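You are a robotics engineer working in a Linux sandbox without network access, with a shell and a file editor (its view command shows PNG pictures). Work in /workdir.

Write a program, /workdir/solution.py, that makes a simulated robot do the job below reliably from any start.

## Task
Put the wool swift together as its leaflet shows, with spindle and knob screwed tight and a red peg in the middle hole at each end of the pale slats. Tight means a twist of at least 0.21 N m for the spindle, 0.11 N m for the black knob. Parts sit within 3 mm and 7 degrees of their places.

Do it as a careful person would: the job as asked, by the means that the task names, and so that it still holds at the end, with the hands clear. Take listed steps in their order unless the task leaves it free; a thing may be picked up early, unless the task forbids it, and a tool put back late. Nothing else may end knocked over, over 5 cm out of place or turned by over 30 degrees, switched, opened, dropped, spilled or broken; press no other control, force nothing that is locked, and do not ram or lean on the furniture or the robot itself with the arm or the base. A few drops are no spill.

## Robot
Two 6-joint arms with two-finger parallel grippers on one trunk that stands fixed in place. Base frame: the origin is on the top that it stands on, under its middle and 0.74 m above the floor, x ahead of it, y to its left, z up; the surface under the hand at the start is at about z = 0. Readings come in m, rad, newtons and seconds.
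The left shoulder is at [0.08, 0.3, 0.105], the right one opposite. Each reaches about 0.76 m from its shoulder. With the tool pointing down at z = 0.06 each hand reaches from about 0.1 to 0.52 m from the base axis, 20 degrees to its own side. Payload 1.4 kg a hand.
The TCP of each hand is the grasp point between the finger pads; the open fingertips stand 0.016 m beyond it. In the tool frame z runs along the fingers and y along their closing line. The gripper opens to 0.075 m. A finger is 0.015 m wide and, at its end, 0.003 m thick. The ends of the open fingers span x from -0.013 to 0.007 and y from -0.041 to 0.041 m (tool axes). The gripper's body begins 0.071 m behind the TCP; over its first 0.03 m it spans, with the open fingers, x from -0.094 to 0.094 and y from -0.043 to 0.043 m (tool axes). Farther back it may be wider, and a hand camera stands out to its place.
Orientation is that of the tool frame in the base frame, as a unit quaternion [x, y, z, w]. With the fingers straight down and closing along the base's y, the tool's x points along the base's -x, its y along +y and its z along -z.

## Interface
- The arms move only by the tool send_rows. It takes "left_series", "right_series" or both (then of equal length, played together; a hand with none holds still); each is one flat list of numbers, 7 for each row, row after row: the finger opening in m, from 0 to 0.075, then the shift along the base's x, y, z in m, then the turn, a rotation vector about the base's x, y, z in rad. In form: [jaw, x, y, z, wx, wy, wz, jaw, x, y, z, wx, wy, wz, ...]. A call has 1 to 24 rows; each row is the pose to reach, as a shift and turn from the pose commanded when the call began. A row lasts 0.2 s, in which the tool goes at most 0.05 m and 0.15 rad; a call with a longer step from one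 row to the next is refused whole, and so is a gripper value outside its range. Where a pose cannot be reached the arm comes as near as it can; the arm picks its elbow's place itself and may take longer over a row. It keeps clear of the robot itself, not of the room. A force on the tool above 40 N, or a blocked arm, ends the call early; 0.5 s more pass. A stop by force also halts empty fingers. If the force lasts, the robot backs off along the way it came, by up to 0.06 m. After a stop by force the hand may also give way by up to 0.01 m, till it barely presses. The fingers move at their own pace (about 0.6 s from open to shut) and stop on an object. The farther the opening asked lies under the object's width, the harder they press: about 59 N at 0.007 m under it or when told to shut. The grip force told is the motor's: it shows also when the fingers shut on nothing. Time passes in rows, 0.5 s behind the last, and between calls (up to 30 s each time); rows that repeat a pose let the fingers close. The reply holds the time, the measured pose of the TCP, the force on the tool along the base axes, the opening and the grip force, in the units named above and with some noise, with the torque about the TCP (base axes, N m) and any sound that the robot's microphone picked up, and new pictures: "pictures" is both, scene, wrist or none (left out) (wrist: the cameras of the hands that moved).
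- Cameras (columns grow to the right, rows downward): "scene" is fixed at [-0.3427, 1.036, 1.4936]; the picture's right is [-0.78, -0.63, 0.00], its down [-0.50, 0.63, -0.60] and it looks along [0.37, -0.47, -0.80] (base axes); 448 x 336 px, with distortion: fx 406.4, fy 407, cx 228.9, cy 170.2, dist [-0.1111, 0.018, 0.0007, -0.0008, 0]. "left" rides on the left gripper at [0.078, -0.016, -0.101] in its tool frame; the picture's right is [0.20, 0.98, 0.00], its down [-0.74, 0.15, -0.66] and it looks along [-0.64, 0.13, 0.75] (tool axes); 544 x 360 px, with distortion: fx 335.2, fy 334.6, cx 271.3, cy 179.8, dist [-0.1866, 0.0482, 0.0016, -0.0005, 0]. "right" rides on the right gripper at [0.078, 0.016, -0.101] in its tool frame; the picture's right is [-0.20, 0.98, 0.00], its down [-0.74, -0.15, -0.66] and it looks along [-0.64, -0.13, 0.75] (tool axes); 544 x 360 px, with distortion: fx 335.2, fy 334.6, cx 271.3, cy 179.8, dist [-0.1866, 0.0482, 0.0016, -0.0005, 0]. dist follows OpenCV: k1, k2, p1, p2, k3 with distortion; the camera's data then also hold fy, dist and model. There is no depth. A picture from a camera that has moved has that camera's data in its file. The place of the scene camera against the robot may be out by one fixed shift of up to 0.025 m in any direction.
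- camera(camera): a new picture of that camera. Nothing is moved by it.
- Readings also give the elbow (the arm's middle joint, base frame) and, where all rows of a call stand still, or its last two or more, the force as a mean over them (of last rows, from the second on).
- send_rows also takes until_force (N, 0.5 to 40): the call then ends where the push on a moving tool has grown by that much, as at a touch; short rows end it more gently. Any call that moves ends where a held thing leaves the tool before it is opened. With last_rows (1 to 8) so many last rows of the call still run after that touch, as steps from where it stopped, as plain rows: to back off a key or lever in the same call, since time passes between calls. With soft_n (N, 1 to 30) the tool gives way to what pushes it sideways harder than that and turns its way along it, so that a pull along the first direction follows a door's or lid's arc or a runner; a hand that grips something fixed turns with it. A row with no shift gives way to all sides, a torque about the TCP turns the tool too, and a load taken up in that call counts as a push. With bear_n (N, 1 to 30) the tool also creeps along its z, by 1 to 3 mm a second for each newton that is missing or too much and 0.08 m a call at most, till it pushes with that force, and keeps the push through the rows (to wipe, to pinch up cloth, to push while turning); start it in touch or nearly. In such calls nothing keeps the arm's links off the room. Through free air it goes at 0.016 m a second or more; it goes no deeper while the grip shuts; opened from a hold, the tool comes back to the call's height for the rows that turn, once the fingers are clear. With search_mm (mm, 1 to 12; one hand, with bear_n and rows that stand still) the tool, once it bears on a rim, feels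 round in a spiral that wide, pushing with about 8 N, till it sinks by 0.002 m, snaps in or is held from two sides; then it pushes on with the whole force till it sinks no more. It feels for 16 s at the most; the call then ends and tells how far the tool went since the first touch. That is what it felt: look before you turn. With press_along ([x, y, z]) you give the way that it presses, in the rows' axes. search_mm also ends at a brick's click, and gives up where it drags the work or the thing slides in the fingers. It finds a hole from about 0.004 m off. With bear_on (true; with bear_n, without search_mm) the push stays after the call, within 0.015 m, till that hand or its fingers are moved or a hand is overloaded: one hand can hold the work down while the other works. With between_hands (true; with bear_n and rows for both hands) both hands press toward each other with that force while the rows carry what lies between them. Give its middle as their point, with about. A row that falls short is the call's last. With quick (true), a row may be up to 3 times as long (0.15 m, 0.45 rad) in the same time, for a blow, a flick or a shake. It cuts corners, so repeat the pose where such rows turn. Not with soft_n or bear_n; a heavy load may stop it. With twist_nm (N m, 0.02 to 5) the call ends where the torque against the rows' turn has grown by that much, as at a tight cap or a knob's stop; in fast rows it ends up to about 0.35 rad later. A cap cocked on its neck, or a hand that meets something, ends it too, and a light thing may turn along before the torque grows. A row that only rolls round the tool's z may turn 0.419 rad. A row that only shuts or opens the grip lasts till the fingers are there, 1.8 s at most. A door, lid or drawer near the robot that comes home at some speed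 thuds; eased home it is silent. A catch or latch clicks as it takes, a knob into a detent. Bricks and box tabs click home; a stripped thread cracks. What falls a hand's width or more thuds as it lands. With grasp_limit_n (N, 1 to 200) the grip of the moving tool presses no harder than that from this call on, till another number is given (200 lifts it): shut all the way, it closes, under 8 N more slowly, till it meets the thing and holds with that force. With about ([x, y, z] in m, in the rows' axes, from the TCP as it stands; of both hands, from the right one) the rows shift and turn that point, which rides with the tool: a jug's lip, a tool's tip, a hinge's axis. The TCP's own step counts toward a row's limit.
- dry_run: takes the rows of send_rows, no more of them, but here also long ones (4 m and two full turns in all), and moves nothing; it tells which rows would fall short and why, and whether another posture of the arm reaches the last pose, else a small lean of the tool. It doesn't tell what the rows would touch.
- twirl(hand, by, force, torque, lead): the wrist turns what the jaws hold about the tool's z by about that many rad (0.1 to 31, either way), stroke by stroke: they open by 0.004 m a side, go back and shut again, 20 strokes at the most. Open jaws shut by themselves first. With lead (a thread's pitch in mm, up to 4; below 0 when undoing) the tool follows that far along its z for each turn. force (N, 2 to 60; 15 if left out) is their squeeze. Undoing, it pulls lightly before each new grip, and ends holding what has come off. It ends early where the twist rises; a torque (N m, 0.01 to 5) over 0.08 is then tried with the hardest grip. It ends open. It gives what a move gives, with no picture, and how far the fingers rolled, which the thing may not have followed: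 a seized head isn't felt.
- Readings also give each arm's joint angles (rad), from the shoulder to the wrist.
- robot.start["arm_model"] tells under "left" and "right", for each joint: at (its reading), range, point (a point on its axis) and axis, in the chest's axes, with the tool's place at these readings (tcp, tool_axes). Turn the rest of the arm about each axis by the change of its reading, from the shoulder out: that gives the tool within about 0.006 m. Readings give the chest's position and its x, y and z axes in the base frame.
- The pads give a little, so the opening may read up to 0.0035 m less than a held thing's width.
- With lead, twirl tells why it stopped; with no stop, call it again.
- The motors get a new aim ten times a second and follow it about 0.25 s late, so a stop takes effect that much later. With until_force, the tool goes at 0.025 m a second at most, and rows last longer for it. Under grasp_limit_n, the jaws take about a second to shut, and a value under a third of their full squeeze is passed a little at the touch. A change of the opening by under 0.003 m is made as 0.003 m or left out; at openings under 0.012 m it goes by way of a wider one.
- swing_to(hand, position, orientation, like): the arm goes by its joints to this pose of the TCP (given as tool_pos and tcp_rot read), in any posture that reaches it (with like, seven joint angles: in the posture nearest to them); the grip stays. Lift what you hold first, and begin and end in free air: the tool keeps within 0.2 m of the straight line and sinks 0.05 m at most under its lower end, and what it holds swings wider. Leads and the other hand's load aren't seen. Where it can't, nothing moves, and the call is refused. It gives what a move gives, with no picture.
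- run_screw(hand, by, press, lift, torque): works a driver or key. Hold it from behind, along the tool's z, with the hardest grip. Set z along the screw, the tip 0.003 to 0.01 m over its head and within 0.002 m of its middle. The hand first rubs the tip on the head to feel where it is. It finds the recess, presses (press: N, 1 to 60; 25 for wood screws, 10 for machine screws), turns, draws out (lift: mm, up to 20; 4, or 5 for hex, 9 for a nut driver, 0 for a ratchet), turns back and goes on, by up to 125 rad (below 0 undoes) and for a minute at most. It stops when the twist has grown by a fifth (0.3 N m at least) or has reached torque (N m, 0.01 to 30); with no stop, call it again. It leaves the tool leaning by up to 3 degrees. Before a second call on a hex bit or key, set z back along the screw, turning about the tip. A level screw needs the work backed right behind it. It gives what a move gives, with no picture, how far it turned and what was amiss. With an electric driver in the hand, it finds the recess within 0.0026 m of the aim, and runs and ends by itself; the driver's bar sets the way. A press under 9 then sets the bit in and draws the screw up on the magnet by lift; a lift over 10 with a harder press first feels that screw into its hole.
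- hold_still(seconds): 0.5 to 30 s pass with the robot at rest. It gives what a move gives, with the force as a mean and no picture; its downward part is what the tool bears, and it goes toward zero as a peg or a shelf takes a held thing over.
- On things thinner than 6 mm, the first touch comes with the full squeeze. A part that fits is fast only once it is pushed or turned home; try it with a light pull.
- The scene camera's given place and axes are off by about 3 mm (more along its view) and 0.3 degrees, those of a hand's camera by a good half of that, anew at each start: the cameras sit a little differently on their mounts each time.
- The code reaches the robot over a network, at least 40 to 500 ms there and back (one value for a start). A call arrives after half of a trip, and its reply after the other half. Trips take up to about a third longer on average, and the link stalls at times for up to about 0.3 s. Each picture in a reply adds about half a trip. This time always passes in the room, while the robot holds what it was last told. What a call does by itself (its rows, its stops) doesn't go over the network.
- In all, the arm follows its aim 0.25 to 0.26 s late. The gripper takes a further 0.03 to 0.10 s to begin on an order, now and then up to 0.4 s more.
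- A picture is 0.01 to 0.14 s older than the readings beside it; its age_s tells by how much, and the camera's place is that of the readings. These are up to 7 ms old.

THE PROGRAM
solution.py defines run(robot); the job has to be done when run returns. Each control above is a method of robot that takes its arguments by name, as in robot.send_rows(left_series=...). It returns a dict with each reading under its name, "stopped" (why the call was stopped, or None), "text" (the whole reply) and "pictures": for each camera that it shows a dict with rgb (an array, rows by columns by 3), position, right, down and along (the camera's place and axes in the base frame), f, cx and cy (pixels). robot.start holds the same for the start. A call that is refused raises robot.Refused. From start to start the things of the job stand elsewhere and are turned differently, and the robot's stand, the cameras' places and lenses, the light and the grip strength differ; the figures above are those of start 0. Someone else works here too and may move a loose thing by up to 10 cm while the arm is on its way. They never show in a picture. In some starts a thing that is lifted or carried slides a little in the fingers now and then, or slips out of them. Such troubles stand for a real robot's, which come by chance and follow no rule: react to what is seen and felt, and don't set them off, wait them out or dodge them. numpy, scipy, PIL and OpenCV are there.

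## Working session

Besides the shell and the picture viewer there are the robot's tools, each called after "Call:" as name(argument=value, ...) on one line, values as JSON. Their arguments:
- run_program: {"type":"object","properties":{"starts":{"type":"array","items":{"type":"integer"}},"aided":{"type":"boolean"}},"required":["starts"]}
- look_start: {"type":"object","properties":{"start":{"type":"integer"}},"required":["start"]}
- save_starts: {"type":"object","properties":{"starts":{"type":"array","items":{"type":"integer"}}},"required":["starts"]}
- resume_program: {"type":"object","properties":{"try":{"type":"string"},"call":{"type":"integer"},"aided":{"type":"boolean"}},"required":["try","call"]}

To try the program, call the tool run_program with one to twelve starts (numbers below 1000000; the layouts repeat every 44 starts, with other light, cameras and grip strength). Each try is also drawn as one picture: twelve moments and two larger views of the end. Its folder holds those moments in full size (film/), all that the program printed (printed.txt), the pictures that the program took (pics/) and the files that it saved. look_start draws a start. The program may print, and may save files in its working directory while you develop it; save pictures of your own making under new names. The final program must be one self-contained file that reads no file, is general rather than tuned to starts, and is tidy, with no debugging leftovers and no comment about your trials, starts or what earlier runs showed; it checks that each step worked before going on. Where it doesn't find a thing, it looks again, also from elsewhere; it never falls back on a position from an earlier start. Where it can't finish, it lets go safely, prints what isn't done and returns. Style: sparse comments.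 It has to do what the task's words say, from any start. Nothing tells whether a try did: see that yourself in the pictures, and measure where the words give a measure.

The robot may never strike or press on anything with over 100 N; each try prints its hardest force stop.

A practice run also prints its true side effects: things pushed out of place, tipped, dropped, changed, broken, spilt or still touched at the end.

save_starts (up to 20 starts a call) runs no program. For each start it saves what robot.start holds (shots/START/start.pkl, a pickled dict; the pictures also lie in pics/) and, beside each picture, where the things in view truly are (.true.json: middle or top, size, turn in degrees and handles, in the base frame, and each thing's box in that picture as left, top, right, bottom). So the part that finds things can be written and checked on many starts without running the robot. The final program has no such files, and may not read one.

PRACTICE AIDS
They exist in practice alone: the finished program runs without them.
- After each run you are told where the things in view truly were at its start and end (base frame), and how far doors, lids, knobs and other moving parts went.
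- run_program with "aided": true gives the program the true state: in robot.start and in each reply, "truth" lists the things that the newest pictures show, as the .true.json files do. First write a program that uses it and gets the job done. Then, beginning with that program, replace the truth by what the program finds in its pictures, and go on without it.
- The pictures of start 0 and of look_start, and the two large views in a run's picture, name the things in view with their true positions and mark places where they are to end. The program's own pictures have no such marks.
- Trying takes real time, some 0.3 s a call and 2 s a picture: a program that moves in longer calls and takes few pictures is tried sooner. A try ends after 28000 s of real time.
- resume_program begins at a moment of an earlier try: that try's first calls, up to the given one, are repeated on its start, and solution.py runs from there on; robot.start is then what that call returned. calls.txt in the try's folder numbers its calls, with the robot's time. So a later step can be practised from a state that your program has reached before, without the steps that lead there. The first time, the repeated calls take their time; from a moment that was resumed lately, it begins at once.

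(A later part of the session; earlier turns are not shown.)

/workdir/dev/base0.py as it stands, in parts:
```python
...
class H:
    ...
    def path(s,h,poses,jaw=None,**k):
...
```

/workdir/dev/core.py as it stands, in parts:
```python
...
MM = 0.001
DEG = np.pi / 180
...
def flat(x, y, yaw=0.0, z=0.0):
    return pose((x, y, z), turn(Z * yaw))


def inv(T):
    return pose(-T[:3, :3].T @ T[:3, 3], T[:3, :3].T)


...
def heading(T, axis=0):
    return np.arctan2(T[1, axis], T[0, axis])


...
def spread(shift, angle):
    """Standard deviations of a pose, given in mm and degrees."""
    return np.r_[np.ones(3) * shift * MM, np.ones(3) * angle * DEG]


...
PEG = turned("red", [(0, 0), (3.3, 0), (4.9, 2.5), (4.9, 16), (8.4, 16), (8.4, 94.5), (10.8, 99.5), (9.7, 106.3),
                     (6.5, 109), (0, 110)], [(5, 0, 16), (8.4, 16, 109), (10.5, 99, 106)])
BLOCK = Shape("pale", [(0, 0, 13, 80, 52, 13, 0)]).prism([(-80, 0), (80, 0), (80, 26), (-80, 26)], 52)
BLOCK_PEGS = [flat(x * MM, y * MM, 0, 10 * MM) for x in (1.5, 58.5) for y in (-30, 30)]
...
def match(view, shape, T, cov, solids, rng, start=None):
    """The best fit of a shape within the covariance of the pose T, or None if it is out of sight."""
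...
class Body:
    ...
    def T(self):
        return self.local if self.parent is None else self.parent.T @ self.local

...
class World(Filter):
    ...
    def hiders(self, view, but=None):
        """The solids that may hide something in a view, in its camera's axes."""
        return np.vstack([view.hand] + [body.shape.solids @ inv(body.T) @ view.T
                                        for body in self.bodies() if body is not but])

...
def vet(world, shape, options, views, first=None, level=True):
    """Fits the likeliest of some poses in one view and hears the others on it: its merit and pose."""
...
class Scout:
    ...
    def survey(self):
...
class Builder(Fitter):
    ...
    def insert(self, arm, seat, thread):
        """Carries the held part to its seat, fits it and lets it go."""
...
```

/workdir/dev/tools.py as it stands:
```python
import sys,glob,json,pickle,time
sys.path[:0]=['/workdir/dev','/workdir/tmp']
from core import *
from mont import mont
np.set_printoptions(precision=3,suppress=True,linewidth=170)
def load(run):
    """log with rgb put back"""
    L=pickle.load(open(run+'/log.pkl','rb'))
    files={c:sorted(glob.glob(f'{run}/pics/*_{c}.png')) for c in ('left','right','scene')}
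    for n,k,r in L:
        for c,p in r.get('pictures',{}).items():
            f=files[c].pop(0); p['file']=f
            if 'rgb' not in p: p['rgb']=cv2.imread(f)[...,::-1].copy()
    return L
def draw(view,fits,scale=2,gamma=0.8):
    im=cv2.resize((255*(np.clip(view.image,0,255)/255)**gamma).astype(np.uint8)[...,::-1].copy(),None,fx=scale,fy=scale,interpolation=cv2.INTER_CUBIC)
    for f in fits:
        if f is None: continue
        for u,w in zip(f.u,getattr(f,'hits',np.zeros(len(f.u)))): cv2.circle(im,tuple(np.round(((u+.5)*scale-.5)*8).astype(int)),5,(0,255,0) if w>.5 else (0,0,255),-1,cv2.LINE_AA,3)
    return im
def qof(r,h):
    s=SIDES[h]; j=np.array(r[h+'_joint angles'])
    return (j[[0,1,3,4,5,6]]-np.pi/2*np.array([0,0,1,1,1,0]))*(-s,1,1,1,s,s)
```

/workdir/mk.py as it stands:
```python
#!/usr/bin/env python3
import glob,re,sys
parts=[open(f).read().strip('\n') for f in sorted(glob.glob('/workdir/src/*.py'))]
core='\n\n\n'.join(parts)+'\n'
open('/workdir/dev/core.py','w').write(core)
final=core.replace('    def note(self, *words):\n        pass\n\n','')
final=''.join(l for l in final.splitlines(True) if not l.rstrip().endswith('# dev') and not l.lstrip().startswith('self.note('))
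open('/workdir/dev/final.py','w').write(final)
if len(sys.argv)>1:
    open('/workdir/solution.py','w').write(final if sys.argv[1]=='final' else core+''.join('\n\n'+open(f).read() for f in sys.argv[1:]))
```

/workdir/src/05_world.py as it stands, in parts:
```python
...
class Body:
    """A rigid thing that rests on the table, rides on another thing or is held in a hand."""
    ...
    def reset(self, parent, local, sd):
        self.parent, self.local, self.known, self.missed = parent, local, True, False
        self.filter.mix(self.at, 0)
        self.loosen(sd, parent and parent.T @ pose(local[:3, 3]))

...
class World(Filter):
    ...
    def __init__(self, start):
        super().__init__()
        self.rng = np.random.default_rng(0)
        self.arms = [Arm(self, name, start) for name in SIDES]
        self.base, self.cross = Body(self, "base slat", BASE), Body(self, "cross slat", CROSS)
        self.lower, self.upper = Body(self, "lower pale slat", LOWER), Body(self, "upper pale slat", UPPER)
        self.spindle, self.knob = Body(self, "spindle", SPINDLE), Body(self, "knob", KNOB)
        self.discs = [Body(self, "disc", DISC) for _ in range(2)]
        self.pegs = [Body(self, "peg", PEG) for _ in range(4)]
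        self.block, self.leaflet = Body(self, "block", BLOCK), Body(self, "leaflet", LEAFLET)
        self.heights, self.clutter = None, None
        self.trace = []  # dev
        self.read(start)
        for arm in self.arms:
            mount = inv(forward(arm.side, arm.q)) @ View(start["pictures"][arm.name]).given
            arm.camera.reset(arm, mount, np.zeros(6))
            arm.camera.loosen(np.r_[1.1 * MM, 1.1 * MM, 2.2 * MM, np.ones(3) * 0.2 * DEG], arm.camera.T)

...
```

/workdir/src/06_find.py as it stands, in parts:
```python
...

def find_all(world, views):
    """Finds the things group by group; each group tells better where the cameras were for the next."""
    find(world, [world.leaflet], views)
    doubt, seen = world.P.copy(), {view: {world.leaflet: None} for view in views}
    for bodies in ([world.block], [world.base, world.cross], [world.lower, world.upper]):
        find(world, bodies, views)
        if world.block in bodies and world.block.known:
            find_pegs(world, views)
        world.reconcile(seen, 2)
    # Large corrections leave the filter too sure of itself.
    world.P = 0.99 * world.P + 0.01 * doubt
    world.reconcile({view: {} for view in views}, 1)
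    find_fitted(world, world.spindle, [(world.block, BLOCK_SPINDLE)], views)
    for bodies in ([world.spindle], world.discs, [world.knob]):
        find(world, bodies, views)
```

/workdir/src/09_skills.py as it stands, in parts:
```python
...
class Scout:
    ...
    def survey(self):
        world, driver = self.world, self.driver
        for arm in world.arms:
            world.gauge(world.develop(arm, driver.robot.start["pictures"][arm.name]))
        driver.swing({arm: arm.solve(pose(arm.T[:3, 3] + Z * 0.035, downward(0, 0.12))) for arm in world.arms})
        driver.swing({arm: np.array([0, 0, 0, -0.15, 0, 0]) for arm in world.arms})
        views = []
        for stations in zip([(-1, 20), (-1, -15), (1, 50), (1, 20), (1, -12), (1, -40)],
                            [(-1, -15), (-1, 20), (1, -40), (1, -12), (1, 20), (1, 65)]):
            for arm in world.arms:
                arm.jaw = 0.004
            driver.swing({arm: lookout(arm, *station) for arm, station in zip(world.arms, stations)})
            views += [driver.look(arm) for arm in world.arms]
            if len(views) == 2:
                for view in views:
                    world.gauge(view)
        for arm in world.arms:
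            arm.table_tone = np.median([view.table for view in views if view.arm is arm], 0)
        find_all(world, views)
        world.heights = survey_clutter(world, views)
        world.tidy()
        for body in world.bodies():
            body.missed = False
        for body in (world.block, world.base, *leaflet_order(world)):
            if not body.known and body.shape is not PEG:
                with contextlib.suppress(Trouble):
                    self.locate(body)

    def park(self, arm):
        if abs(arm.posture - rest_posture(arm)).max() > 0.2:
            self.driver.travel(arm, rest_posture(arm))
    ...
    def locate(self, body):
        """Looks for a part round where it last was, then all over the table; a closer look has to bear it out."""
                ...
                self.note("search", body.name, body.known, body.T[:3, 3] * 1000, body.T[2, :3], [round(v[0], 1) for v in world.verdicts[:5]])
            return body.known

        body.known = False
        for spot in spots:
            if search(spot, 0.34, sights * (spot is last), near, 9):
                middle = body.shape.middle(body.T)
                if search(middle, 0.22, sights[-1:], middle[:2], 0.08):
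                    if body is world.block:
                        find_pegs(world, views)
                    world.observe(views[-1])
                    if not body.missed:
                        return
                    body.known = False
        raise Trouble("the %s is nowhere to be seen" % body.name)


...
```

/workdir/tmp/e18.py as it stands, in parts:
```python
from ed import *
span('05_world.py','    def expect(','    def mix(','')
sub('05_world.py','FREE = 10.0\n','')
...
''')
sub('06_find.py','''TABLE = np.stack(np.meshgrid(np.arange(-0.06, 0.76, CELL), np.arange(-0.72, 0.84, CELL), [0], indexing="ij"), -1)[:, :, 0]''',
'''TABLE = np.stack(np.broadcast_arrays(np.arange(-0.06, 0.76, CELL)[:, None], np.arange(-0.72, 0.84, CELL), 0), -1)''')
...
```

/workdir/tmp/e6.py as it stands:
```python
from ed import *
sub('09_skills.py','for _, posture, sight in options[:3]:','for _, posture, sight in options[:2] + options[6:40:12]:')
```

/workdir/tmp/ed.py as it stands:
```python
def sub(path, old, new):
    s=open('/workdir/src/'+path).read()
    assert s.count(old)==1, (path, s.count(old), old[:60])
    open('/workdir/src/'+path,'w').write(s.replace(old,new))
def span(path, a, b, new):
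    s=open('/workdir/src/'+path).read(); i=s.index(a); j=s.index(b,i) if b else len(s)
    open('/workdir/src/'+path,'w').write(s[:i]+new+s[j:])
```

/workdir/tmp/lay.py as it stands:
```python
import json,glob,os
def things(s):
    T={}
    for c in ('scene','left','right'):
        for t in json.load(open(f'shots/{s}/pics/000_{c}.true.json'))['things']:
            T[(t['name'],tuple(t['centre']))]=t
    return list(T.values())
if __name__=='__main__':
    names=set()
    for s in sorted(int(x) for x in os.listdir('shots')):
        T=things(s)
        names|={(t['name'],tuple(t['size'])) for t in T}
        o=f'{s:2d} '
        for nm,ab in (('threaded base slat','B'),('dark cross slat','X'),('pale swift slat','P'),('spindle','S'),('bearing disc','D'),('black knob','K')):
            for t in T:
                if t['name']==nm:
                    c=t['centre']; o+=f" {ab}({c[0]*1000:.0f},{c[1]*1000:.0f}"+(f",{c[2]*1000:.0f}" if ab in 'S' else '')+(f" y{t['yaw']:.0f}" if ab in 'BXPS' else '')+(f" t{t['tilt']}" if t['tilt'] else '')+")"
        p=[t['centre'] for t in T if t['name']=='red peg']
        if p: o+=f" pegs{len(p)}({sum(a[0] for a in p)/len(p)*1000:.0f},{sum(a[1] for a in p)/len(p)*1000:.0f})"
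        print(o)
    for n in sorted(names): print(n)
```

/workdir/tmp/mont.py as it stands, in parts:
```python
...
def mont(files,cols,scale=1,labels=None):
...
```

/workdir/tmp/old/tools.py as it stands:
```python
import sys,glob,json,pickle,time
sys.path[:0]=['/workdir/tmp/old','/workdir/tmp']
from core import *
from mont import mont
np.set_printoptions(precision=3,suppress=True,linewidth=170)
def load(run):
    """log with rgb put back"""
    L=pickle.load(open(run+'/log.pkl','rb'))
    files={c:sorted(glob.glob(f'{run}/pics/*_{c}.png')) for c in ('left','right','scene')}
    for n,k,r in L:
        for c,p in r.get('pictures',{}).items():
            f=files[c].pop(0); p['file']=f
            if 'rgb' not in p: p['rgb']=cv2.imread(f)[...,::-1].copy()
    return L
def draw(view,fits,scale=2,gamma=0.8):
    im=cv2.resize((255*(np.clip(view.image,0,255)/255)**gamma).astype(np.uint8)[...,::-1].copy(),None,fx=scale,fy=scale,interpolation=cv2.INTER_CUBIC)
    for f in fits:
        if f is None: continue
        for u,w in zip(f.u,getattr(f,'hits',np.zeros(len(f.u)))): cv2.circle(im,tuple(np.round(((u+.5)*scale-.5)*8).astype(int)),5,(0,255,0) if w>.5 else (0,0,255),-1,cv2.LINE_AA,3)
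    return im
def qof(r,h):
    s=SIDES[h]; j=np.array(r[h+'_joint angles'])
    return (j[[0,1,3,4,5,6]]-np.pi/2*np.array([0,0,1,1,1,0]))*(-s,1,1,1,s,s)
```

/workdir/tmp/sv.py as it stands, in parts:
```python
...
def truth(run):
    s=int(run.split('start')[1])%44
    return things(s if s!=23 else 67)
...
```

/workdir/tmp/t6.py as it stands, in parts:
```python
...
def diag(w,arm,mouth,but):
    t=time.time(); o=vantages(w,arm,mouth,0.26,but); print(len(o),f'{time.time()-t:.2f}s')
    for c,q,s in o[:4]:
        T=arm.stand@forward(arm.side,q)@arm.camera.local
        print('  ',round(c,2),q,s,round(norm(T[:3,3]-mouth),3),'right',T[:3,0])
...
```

```bash
cd /workdir; cat tmp/sv_base.txt | cut -c1-150
```

```text
                            ~~~~~~^^^^^
                  ~~~~^^^^^^^^^^^^^^^^^^^^^
                ~~~~~~^^^^^
    L=pickle.load(open(run+'/log.pkl','rb'))[:24]
    job=Builder(Replay(run)); w=job.world
    t0=time.time(); job,log=survey(run); w=job.world; T=truth(run); out=[]
  File "/workdir/tmp/sv.py", line 25, in survey
  File "/workdir/tmp/sv.py", line 39, in <module>
  File "/workdir/tmp/sv.py", line 9, in __init__
025_start12 bas:2 cro:2 low:2 upp:2 spi:2 kno:1 dis:1 dis:1 blo:nan chi [4.4, 5.0] bad 3/41 28s
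025_start13 bas:1 cro:1 low:1 upp:1 spi:2 kno:2 dis:2 dis:155 blo:1 chi [4.8, 5.0] bad 0/46 29s
025_start22 bas:3 cro:3 low:3 upp:3 spi:4 kno:2 dis:3 dis:MISSING blo:nan chi [8.7, 5.2] bad 0/47 30s
025_start3 bas:2 cro:2 low:2 upp:1 spi:3 kno:4 dis:2 dis:4 blo:2 chi [8.4, 15.3] bad 0/39 26s
025_start32 bas:2 cro:1 low:1 upp:2 spi:2 kno:2 dis:1 dis:2 blo:2 chi [5.9, 12.1] bad 0/41 26s
025_start43 bas:1 cro:1 low:1 upp:2 spi:1 kno:1 dis:1 dis:2 blo:nan chi [6.6, 3.8] bad 1/42 27s
025_start5 bas:2 cro:2 low:3 upp:4 spi:1 kno:1 dis:1 dis:362 blo:nan chi [5.9, 11.8] bad 1/46 25s
025_start8 bas:1 cro:2 low:2 upp:3 spi:1 kno:1 dis:1 dis:1 blo:nan chi [11.0, 7.6] bad 6/42 24s
027_start14 bas:0 cro:1 low:1 upp:1 spi:8 kno:0 dis:0 dis:1 blo:nan chi [13.2, 4.4] bad 1/45 32s
027_start17 bas:3 cro:4 low:3 upp:3 spi:2 kno:MISSING dis:3 dis:3 blo:3 chi [8.8, 12.3] bad 1/45 24s
027_start18 bas:1 cro:2 low:1 upp:2 spi:1 kno:3 dis:1 dis:1 blo:nan chi [4.2, 7.6] bad 0/44 28s
027_start29 bas:1 cro:1 low:1 upp:1 spi:1 kno:1 dis:1 dis:0 blo:0 chi [6.3, 5.7] bad 0/41 27s
027_start34 bas:2 cro:1 low:2 upp:2 spi:2 kno:1 dis:302 dis:1 blo:1 chi [6.2, 6.4] bad 1/47 29s
027_start47 bas:2 cro:3 low:2 upp:1 spi:3 kno:3 dis:2 dis:3 blo:2 chi [7.7, 15.6] bad 1/39 27s
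027_start52 bas:2 cro:1 low:1 upp:2 spi:1 kno:3 dis:1 dis:1 blo:nan chi [10.7, 8.8] bad 6/40 26s
027_start66 bas:3 cro:3 low:4 upp:3 spi:4 kno:3 dis:3 dis:MISSING blo:nan chi [9.0, 5.6] bad 0/46 29s
027_start7 bas:1 cro:1 low:1 upp:1 spi:2 kno:1 dis:1 dis:1 blo:1 chi [5.6, 4.7] bad 3/45 27s
027_start87 bas:1 cro:1 low:1 upp:2 spi:1 kno:1 dis:1 dis:2 blo:nan chi [6.3, 3.4] bad 1/44 25s
028_start10 bas:1 cro:1 low:2 upp:2 spi:1 kno:1 dis:1 dis:1 blo:0 chi [6.3, 11.4] bad 2/44 25s
028_start4 bas:0 cro:2 low:2 upp:3 spi:1 kno:1 dis:1 dis:292 blo:nan chi [4.8, 14.7] bad 0/46 28s
028_start44 bas:1 cro:1 low:1 upp:2 spi:1 kno:1 dis:346 dis:1 blo:nan chi [3.7, 5.0] bad 0/46 25s
028_start46 bas:3 cro:2 low:2 upp:2 spi:4 kno:4 dis:3 dis:3 blo:nan chi [11.6, 6.8] bad 1/50 31s
028_start53 bas:1 cro:2 low:2 upp:2 spi:1 kno:0 dis:2 dis:1 blo:nan chi [9.3, 8.7] bad 0/46 26s
028_start6 bas:1 cro:1 low:1 upp:1 spi:1 kno:1 dis:0 dis:0 blo:0 chi [7.6, 4.6] bad 1/42 27s
028_start61 bas:3 cro:3 low:3 upp:2 spi:5 kno:MISSING dis:4 dis:3 blo:4 chi [8.0, 12.0] bad 0/45 26s
028_start62 bas:1 cro:2 low:1 upp:2 spi:2 kno:2 dis:1 dis:2 blo:nan chi [4.9, 6.9] bad 0/41 24s
028_start82 bas:2 cro:2 low:2 upp:2 spi:2 kno:2 dis:1 dis:1 blo:1 chi [17.2, 6.7] bad 0/45 28s
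028_start83 bas:1 cro:3 low:2 upp:2 spi:1 kno:2 dis:2 dis:1 blo:nan chi [8.1, 15.0] bad 0/45 21s
030_start111 bas:1 cro:2 low:2 upp:1 spi:1 kno:0 dis:1 dis:1 blo:1 chi [9.8, 5.2] bad 0/47 24s
030_start15 bas:2 cro:1 low:1 upp:2 spi:2 kno:3 dis:5 dis:10 blo:61 chi [5.8, 5.3] bad 8/45 35s
030_start19 bas:2 cro:2 low:2 upp:3 spi:1 kno:1 dis:3 dis:2 blo:nan chi [7.6, 4.5] bad 0/42 26s
030_start24 bas:1 cro:0 low:1 upp:2 spi:3 kno:2 dis:1 dis:2 blo:1 chi [11.6, 5.6] bad 0/47 27s
030_start26 bas:1 cro:1 low:1 upp:1 spi:1 kno:0 dis:1 dis:1 blo:nan chi [5.2, 4.0] bad 1/46 26s
030_start55 bas:1 cro:1 low:1 upp:1 spi:3 kno:1 dis:1 dis:1 blo:1 chi [3.9, 11.2] bad 1/46 27s
030_start60 bas:2 cro:3 low:2 upp:4 spi:3 kno:1 dis:2 dis:5 blo:nan chi [11.6, 10.5] bad 1/43 23s
030_start64 bas:2 cro:1 low:1 upp:1 spi:33 kno:1 dis:0 dis:1 blo:2 chi [4.1, 8.9] bad 3/46 29s
030_start69 bas:2 cro:2 low:3 upp:4 spi:MISSING kno:1 dis:9 dis:28 blo:2 chi [12.0, 3.9] bad 4/40 27s
030_start71 bas:2 cro:1 low:2 upp:2 spi:1 kno:1 dis:2 dis:1 blo:nan chi [7.5, 4.5] bad 0/43 27s
031_start104 bas:2 cro:2 low:2 upp:2 spi:2 kno:2 dis:2 dis:2 blo:nan chi [12.0, 8.3] bad 1/42 24s
031_start113 bas:4 cro:2 low:2 upp:5 spi:MISSING kno:5 dis:14 dis:26 blo:5 chi [10.3, 4.7] bad 3/41 26s
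031_start28 bas:2 cro:3 low:2 upp:3 spi:2 kno:1 dis:2 dis:1 blo:2 chi [11.1, 4.2] bad 1/46 27s
031_start30 bas:3 cro:1 low:1 upp:1 spi:nan kno:nan dis:1 dis:10 blo:62 chi [7.4, 6.4] bad 8/40 27s
031_start31 bas:1 cro:2 low:2 upp:3 spi:2 kno:1 dis:2 dis:1 blo:1 chi [5.8, 12.2] bad 0/48 27s
031_start33 bas:2 cro:2 low:2 upp:2 spi:2 kno:2 dis:2 dis:2 blo:nan chi [3.6, 4.9] bad 1/38 21s
031_start35 bas:2 cro:2 low:3 upp:2 spi:2 kno:2 dis:2 dis:2 blo:nan chi [7.1, 14.4] bad 0/45 27s
031_start36 bas:1 cro:1 low:2 upp:3 spi:MISSING kno:0 dis:220 dis:1 blo:1 chi [7.3, 3.2] bad 0/41 26s
031_start70 bas:1 cro:2 low:2 upp:2 spi:1 kno:1 dis:1 dis:2 blo:nan chi [5.0, 3.6] bad 0/46 24s
031_start99 bas:1 cro:1 low:1 upp:2 spi:4 kno:2 dis:1 dis:2 blo:1 chi [3.8, 11.4] bad 2/48 25s
FileNotFoundError: [Errno 2] No such file or directory: 'runs/027_start38/log.pkl'
Traceback (most recent call last):
```

```bash
cd /workdir; cat > tmp/sv4.py <<'EOF'
import sys; sys.path.insert(0,'tmp')
from sv import *
import core
np.set_printoptions(precision=0,suppress=True,linewidth=220)
fp=core.find_pegs
ims=[]
def find_pegs(world,views):
    print('verdicts',[(round(v[0],1),v[1][:2,3]*1000,round(heading(v[1])/DEG)) for v in world.verdicts[:6]])
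    ways = [world.block.T @ flat(0, 0, yaw) for yaw in (0, np.pi)]
    print([[round(vet(world, PEG, [T @ hole], views)[0],1) for hole in BLOCK_PEGS] for T in ways])
    for v in views:
        f=match(v,BLOCK,inv(v.T)@world.block.T,np.diag(spread(3,2)**2),world.hiders(v,world.block),world.rng)
        if f and f.count>60: ims.append(cv2.resize(draw(v,[f]),None,fx=.45,fy=.45,interpolation=cv2.INTER_AREA)); print(v.arm.name,f.count,round(f.support,2),round(f.tint,2))
    fp(world,views)
core.find_pegs=find_pegs
for run in sys.argv[1:]:
    job,log=survey(run); print(job.world.block.T[:2,3]*1000,heading(job.world.block.T)/DEG,[o['centre'] for o in truth(run) if 'block' in o['name']])
cv2.imwrite('tmp/a.png',mont(ims,3))
EOF
OMP_NUM_THREADS=1 python3 tmp/sv4.py runs/030_start15 runs/031_start30
```

```text
verdicts [(np.float64(10.5), array([ 343., -313.]), 21)]
[[np.float64(6.5), np.float64(7.8), np.float64(10.1), np.float64(8.0)], [np.float64(9.9), np.float64(6.1), np.float64(-5.0), np.float64(-3.3)]]
right 119 0.99 0.94
right 76 0.95 0.97
right 98 0.76 0.6
left 191 0.83 0.67
right 229 0.77 0.73
[ 347. -312.] 21.239043271180282 [[0.348, -0.311, 0.013]]
verdicts [(np.float64(13.1), array([ 476., -182.]), 159), (np.float64(11.1), array([ 474., -151.]), 161)]
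[[np.float64(7.2), np.float64(6.6), np.float64(6.3), np.float64(6.4)], [np.float64(7.2), np.float64(8.8), np.float64(8.3), np.float64(6.5)]]
right 160 0.46 0.67
left 62 0.85 1.0
right 229 0.21 0.64
left 229 0.7 0.7
[ 514. -184.] -22.095075604074566 [[0.457, -0.159, 0.013]]
```

View /workdir/tmp/a.png

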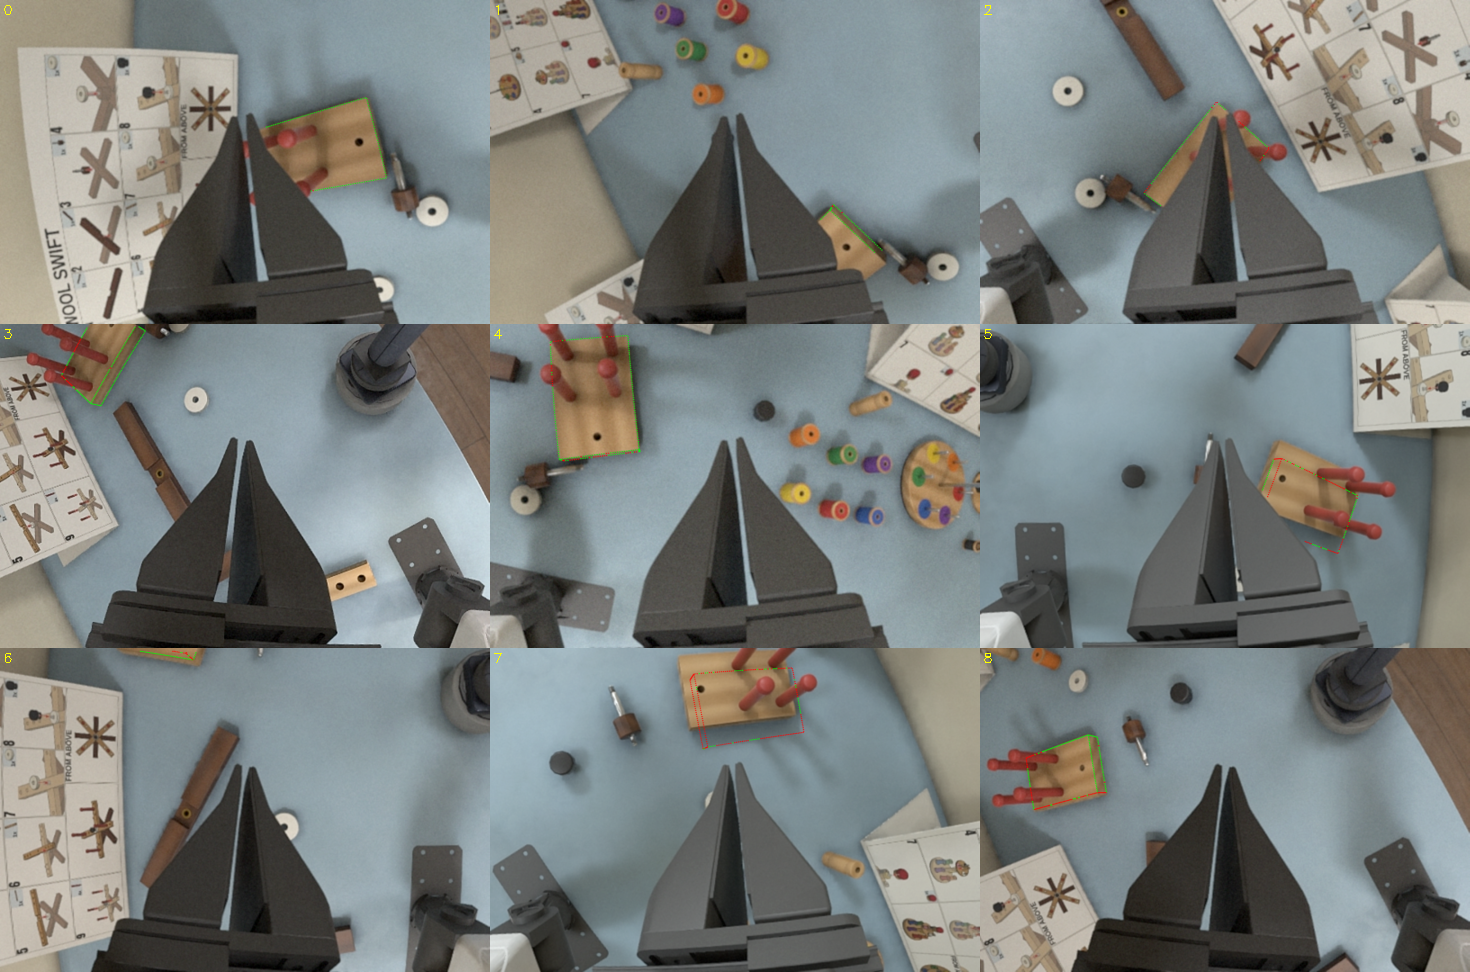

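```bash
cd /workdir; cat src/03_shapes.py
```

```text
# ---------------------------------------------------------------- shapes (given in mm)

AROUND = np.array([turn(Z * a) @ X for a in np.arange(12) * np.pi / 6])


class Shape:
    """Edges to look for, and a bulk of rounded boxes: middle, half size, corner radius."""

    def __init__(self, colour, boxes):
        self.colour, self.boxes = colour, np.array(boxes, float).reshape(-1, 7) * MM
        # An edge sample: point, tangent, both face normals, sharp, in the part's colour, faceted.
        self.edges, self.flanks = np.zeros((0, 15)), np.zeros((0, 6))
        # The poses that it can rest in, that it tips over from into a better one, and that it takes on the block.
        self.rests, self.tips, self.perches = [np.eye(4)], [], []
        self.solids, balls = np.zeros((len(self.boxes), 14, 4)), [np.zeros((0, 4))]
        for planes, (middle, half, (r,)) in zip(self.solids, (np.split(b, [3, 6]) for b in self.boxes)):
            planes[:, :3] = np.vstack([AROUND, Z, -Z])
            reach = np.r_[abs(AROUND) @ (half - r) + 0.966 * r, half[2], half[2]]
            planes[:, 3] = -reach - planes[:, :3] @ middle
            size = half.min()
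            if r > size:
                grid = np.vstack([AROUND * (r - size), (0, 0, 0)])
            else:
                grid = np.array(list(itertools.product(*(
                    np.linspace(size - h, h - size, min(1 + int(1.5 * (h - size) / size + 0.9), 15))
                    for h in half))))
            balls.append(np.c_[grid + middle, np.full(len(grid), size)])
        self.balls = np.vstack(balls)

    def add(self, *columns):
        n = len(columns[0])
        rows = np.hstack([np.broadcast_to(c, (n, 3)) for c in columns])
        self.edges = np.vstack([self.edges, rows * np.r_[MM, MM, MM, np.ones(12)]])

    def line(self, a, b, n1, n2, step=3):
        n = max(1, round(norm(b - a) / step))
        self.add(a + np.outer((np.arange(n) + 0.5) / n, b - a), unit(b - a), n1, n2, (1, 1, 0))

    def ring(self, x, y, z, r, n1, n2, flags=(1, 1, 0)):
        a = np.linspace(0, 2 * np.pi, max(16, int(3 * r)), endpoint=False)
        out = np.c_[np.cos(a), np.sin(a), 0 * a]
        self.add(out * r + (x, y, z), np.cross(Z, out), out * n1[0] + Z * n1[1],
                 out * n2[0] + Z * n2[1], flags)

    def hole(self, x, y, z, r, up=1):
        self.ring(x, y, z, r, (0, up), (0, up))

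    def prism(self, section, half_width, step=3):
        """The edges of an outline in x and z, counterclockwise, drawn out along y."""
        corners = np.array([(x, 0, z) for x, z in section], float)
        sides = np.roll(corners, -1, 0) - corners
        normals = unit(np.cross(Y, sides))
        for i, (a, side) in enumerate(zip(corners, sides)):
            for y in (-Y, Y):
                self.line(a + y * half_width, a + side + y * half_width, normals[i], y, step)
            if side @ normals[i - 1] < 0:
                self.line(a - Y * half_width, a + Y * half_width, normals[i - 1], normals[i], step)
        return self

    def rolled(self, degrees):
        """The pose, rolled about x, in which it just touches the table."""
        R = turn(X * degrees * DEG)
        points = self.edges[:, :3] @ R.T
        return pose((0, -points[:, 1].mean(), -points[:, 2].min()), R)

    def settled(self, T):
        """The pose that it falls into when it is let go at the pose T, just over the table."""
        rest = min(self.rests, key=lambda rest: abs(np.arccos(rest[2, 2]) - np.arccos(np.clip(T[2, 2], -1, 1))))
        up = unit(T[2, :3] * (1, 1, 0)) * norm(rest[2, :2]) + Z * rest[2, 2]
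        level = pose(R=between(T[:3, :3] @ up, Z) @ T[:3, :3])
        return pose((self.middle(T) - self.middle(level)) * (1, 1, 0) + Z * rest[2, 3]) @ level

    def middle(self, T):
        return apply(T, self.balls[:, :3].mean(0))

    def placed(self, T=np.eye(4)):
        return [(inv(T @ pose(box[:3])), box[3:6], box[6]) for box in self.boxes]

    def outline(self, eye):
        """The edge samples that face the eye, and which of them lie on the silhouette."""
        rows = [self.edges]
        r, z, nr, nz, tinted, faceted = self.flanks.T
        c = (nr * r - nz * (eye[2] - z)) / (nr * np.hypot(*eye[:2]) + 1e-12)
        for way in (-1, 1):
            a = np.arctan2(eye[1], eye[0]) + way * np.arccos(np.clip(c, -1, 1))
            out = np.c_[np.cos(a), np.sin(a), 0 * a]
            normal = out * nr[:, None] + np.outer(nz, Z)
            rows.append(np.c_[out * r[:, None] + np.outer(z, Z), np.outer(nr, Z) - out * nz[:, None],
                              normal, normal, 0 * a, tinted, faceted][abs(c) < 0.95])
        E = np.vstack(rows)
        sight = unit(eye - E[:, :3])
        a, b = (sight * E[:, 6:9]).sum(1), (sight * E[:, 9:12]).sum(1)
        rim = (a * b < 0) | (np.arange(len(E)) >= len(self.edges))
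        keep = np.where(E[:, 12] > 0, np.maximum(a, b) > 0.08, rim)
        return E[keep], rim[keep]


def clearance(points, boxes, radii=0.0, limit=9.0):
    """The distance from balls to the nearest box, up to a limit; a box is its inverse pose, half size and radius."""
    P = np.ascontiguousarray(points.reshape(-1, 3).T, np.float32)
    radii = np.broadcast_to(radii, points.shape[:-1]).astype(np.float32).ravel()
    nearest, low, high = np.full(len(radii), limit, np.float32), P - radii - limit, P + radii + limit
    for Ti, half, r in boxes:
        middle, size = -Ti[:3, 3] @ Ti[:3, :3], half @ abs(Ti[:3, :3])
        least, most = np.float32([middle - size, middle + size])[..., None]
        i = np.flatnonzero(((low < most) & (high > least)).all(0))
        if len(i):
            x, y, z = abs(Ti[:3, :3] @ P[:, i] + Ti[:3, 3:]) - (half - (r, r, 0))[:, None]
            d = np.sqrt(np.maximum(x, 0) ** 2 + np.maximum(y, 0) ** 2) + np.minimum(np.maximum(x, y), 0) - r
            d = np.sqrt(np.maximum(d, 0) ** 2 + np.maximum(z, 0) ** 2) + np.minimum(np.maximum(d, z), 0)
            nearest[i] = np.minimum(nearest[i], d - radii[i])
    return nearest.reshape(points.shape[:-1])


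def slat(colour, length, notch_up, bore, holes=()):
    h, n = length / 2, 17.6
    low = 0 if notch_up else 9
    shape = Shape(colour, [(s * (h + n) / 2, 0, 9, (h - n) / 2, 17, 9, 0) for s in (-1, 1)]
                  + [(0, 0, low + 4.5, n, 17, 4.5, 0)])
    section = [(-h, 0), (h, 0), (h, 18), (n, 18), (n, 9), (-n, 9), (-n, 18), (-h, 18)]
    shape.prism(section if notch_up else [(x, 18 - z) for x, z in section[::-1]], 17)
    shape.hole(0, 0, low + 9, bore / 2)
    shape.hole(0, 0, low, bore / 2, -1)
    for x in holes:
        for side, up in itertools.product((-1, 1), (-1, 1)):
            shape.hole(side * x, 0, 9 + 9 * up, 5.5, up)
    shape.rests += [shape.rolled(90), shape.rolled(180)]
    shape.tips = [shape.rolled(35), raised(shape.rolled(111), 0.012)]
    return shape


def turned(colour, profile, barrels, steel=0, faceted=99):
    """A round part from its profile (radius, height) and barrels (radius, bottom, top)."""
    shape = Shape(colour, [(0, 0, (a + b) / 2, r, r, (b - a) / 2, r) for r, a, b in barrels])
    points = np.array(profile, float)
    steps = np.diff(points, axis=0)
    normals = unit(steps[:, ::-1] * (1, -1))
    for i in range(1, len(steps)):
        r, z = points[i]
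        flags = (r > steel, r > faceted)
        if steps[i] @ normals[i - 1] < 0:
            shape.ring(0, 0, z, r, normals[i - 1], normals[i], (normals[i] @ normals[i - 1] < 0.5, *flags))
        n = round(steps[i, 1] / 2)
        rows = [(*(points[i] + steps[i] * (k + 0.5) / n) * MM, *normals[i], *flags) for k in range(n)]
        shape.flanks = np.vstack([shape.flanks] + rows)
    return shape


def fingers(gap):
    """The edges of the fingers that their own camera sees."""
    shape = Shape("black", [])
    for s in (-1, 1):
        pad, tip, neck, root, knee, heel = (np.array(
            [(6.23, 1.7, 15.63), (6.23, 2.8, 15.63), (6.23, 7.6, -11.67), (6.23, 21.47, -45),
             (-23, 1.06, -1), (-42.54, 1.06, -30)]) + Y * gap / MM / 2) * (1, s, 1)
        shape.line(pad, (pad + tip) / 2, X, Z, 0.2)
        shape.line(tip + 0.06 * (neck - tip), neck, X, Y * s, 1.5)
        shape.line(neck, root, X, Y * s, 1.5)
        shape.line(knee, heel, -Y * s, -X, 1.5)
    return shape


def hand_solids(gap):
    """What the gripper hides from its own camera."""
    tip = [(7, 0, 17), (-5, 0, 17), (7, 3.7, 17)]
    neck = [(7, 8.4, -11), (-31, 0, -11), (7, 0, -11), (-31, 5, -11)]
    root = [(7, 24.5, -50), (7, 25, -70), (7, 0, -70), (-65, 0, -62), (-65, 15, -62), (-65, 0, -70)]
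    lumps = [(np.array(lump) * MM + Y * gap / 2) * (1, s, 1)
             for s in (-1, 1) for lump in (tip + neck, neck + root)]
    lumps.append(np.array(list(itertools.product((-90, 8), (-65, 65), (-61, -90)))) * MM)
    return np.array([np.resize(np.unique(ConvexHull(lump).equations.round(6), axis=0), (14, 4))
                     for lump in lumps])


BASE = slat("dark", 280, True, 8.3)
CROSS = slat("dark", 280, False, 10)
LOWER = slat("pale", 340, True, 11, (90, 122, 154))
UPPER = slat("pale", 340, False, 11, (90, 122, 154))
SPINDLE = turned("dark", [(0, 0), (2.8, 0), (3.8, 1.2), (3.8, 15), (14.7, 15), (15.7, 16), (15.7, 40), (14.7, 41),
                          (5, 41), (5, 77), (3.9, 78), (3.9, 86.8), (2.8, 88), (0, 88)],
                 [(4, 0, 15), (16, 15, 41), (5, 41, 78), (4, 78, 88)], steel=6, faceted=14)
DISC = turned("white", [(0, 0), (20, 0), (20, 9), (0, 9)], [(20, 0, 9)])
DISC.hole(0, 0, 9, 5.5)
DISC.hole(0, 0, 0, 5.5, -1)
KNOB = turned("black", [(0, 0), (11, 0), (11, 12.3), (15.7, 12.3), (15.7, 26), (14, 28), (0, 28)],
              [(11, 0, 12.3), (15.7, 12.3, 26.5)], faceted=13)
KNOB.hole(0, 0, 0, 4.2, -1)
PEG = turned("red", [(0, 0), (3.3, 0), (4.9, 2.5), (4.9, 16), (8.4, 16), (8.4, 94.5), (10.8, 99.5), (9.7, 106.3),
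                     (6.5, 109), (0, 110)], [(5, 0, 16), (8.4, 16, 109), (10.5, 99, 106)])
BLOCK = Shape("pale", [(0, 0, 13, 80, 52, 13, 0)]).prism([(-80, 0), (80, 0), (80, 26), (-80, 26)], 52)
BLOCK_PEGS = [flat(x * MM, y * MM, 0, 10 * MM) for x in (1.5, 58.5) for y in (-30, 30)]
BLOCK_SPINDLE = flat(-56 * MM, 0, 0, 11 * MM)
LEAFLET = Shape("white", [(70, 0, 148.5, 70, 210, 148.5, 0)])
for ends, outward in (([(0, -210, 0), (0, 210, 0)], -Z), ([(0, -210, 297), (0, 210, 297)], Z),
                      ([(0, -210, 0), (0, -210, 297)], -Y), ([(0, 210, 0), (0, 210, 297)], Y)):
    LEAFLET.line(*np.array(ends, float), -X, unit(X + 0.2 * outward), 8)


def lying(height, middle, slope=0.0):
    return pose(Z * height * MM, turn(Y * (np.pi / 2 - slope))) @ pose(-Z * middle * MM)


LEAFLET.rests = [pose(R=turn(Y * 26.8 * DEG))]
SPINDLE.rests, SPINDLE.perches = [lying(16, 28)], [pose(Z * 11 * MM)]
PEG.rests, PEG.tips = [lying(9.6, 62, 0.035)], [lying(18, 62)]
KNOB.rests += [KNOB.rolled(69), KNOB.rolled(90), KNOB.rolled(180)]
KNOB.tips = [KNOB.rolled(14), KNOB.rolled(102)]
DISC.rests, DISC.tips = [np.eye(4), DISC.rolled(90)], [DISC.rolled(40)]

UPPER_ARM = Shape(None, [(0, 0, -110, 40, 45, 150, 30)])
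FOREARM = Shape(None, [(-125, 0, -5, 165, 42, 45, 0)])
HAND = Shape(None, [(-44, 0, -150, 45, 45, 70, 45), (-44, 0, -75, 54, 62, 32, 0), (-25, 0, -14, 33, 52, 30, 0)])
HAND_CAMERA = Shape(None, [(45, 0, -110, 55, 35, 20, 0)])
STAND = Shape(None, [(0, 0, 40, 60, 60, 40, 60), (-15, 0, 400, 45, 45, 400, 45)]
              + [box for y in (-300, 300) for box in ((60, y, 6, 37, 101, 6, 0), (62, y, 70, 50, 50, 70, 50))])
# The robot refuses to take a hand, or what it holds, any nearer to the feet of its arms.
GUARDED = Shape(None, [box for y in (-300, 300) for box in ((59, y, 34, 44, 111, 34, 15), (62, y, 90, 66, 66, 90, 66))])
```

```bash
cd /workdir/tmp && cat > e7.py <<'EOF'
from ed import *
sub('03_shapes.py','''def clearance(points''','''class Rack(Shape):
    """A shape with pins standing in it, as one thing; alone, a pin is easily taken for the next."""

    def __init__(self, holder, pin, holes):
        self.holder, self.pin, self.spots = holder, pin, [hole[:3, 3] for hole in holes]
        boxes = [holder.boxes] + [pin.boxes + np.r_[spot, np.zeros(4)] for spot in self.spots]
        super().__init__(holder.colour, np.vstack(boxes) / MM)
        self.edges, self.perches = holder.edges, [flat(0, 0, np.pi)]

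    def outline(self, eye):
        parts = [self.holder.outline(eye)]
        for spot in self.spots:
            E, rim = self.pin.outline(eye - spot)
            E[:, :3], E[:, 13] = E[:, :3] + spot, 0
            parts.append((E, rim))
        return map(np.concatenate, zip(*parts))


def clearance(points''')
sub('03_shapes.py','''BLOCK_SPINDLE = flat(-56 * MM, 0, 0, 11 * MM)
''','''BLOCK_SPINDLE = flat(-56 * MM, 0, 0, 11 * MM)
FULL_BLOCK = Rack(BLOCK, PEG, BLOCK_PEGS)
''')
sub('05_world.py','Body(self, "block", BLOCK)','Body(self, "block", FULL_BLOCK)')
span('06_find.py','def find_pegs','def find_all','''def single_out_pegs(world):
    """Lets the pegs count as things of their own, once the block has been found."""
    if world.block.known and world.block.shape is FULL_BLOCK:
        world.block.shape = BLOCK
        for peg, hole in zip(world.pegs, BLOCK_PEGS):
            peg.reset(world.block, hole, spread(0.4, 1))


''')
sub('06_find.py','''        if world.block in bodies and world.block.known:
            find_pegs(world, views)
''','')
sub('09_skills.py','''                    if body is world.block:
                        find_pegs(world, views)
''','')
sub('09_skills.py','''                with contextlib.suppress(Trouble):
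                    self.locate(body)

''','''                with contextlib.suppress(Trouble):
                    self.locate(body)
        single_out_pegs(world)

''')
EOF
python3 e7.py; ../mk.py; cd ..; printf "%s\n" runs/030_start15 runs/031_start30 runs/030_start69 runs/031_start113 runs/030_start64 runs/025_start8 runs/027_start52 runs/027_start7 runs/025_start12 runs/028_start82 | tmp/par tmp/o1.txt tmp/sv.py; cat tmp/o1.txt
```

```text
025_start12 bas:2 cro:2 low:2 upp:2 spi:2 kno:1 dis:1 dis:1 blo:nan chi [4.5, 5.2] bad 2/41 26s
025_start8 bas:1 cro:2 low:2 upp:3 spi:1 kno:1 dis:1 dis:1 blo:nan chi [11.1, 7.3] bad 1/42 26s
027_start52 bas:2 cro:2 low:2 upp:2 spi:1 kno:3 dis:2 dis:1 blo:nan chi [10.8, 8.9] bad 1/42 24s
027_start7 bas:1 cro:1 low:1 upp:1 spi:2 kno:1 dis:1 dis:1 blo:1 chi [5.4, 5.4] bad 2/45 28s
028_start82 bas:2 cro:2 low:3 upp:3 spi:2 kno:2 dis:1 dis:1 blo:1 chi [17.6, 6.2] bad 0/45 30s
030_start15 bas:0 cro:1 low:1 upp:1 spi:1 kno:1 dis:1 dis:1 blo:1 chi [4.4, 4.0] bad 0/48 33s
030_start64 bas:2 cro:1 low:1 upp:2 spi:0 kno:1 dis:0 dis:1 blo:1 chi [4.1, 8.9] bad 1/46 29s
030_start69 bas:1 cro:1 low:1 upp:0 spi:2 kno:1 dis:1 dis:1 blo:1 chi [5.2, 3.5] bad 1/42 22s
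031_start113 bas:186 cro:188 low:1 upp:1 spi:2 kno:1 dis:1 dis:1 blo:1 chi [5.2, 3.8] bad 0/43 23s
031_start30 bas:1 cro:1 low:1 upp:1 spi:nan kno:nan dis:1 dis:2 blo:2 chi [7.2, 5.2] bad 1/42 28s
```

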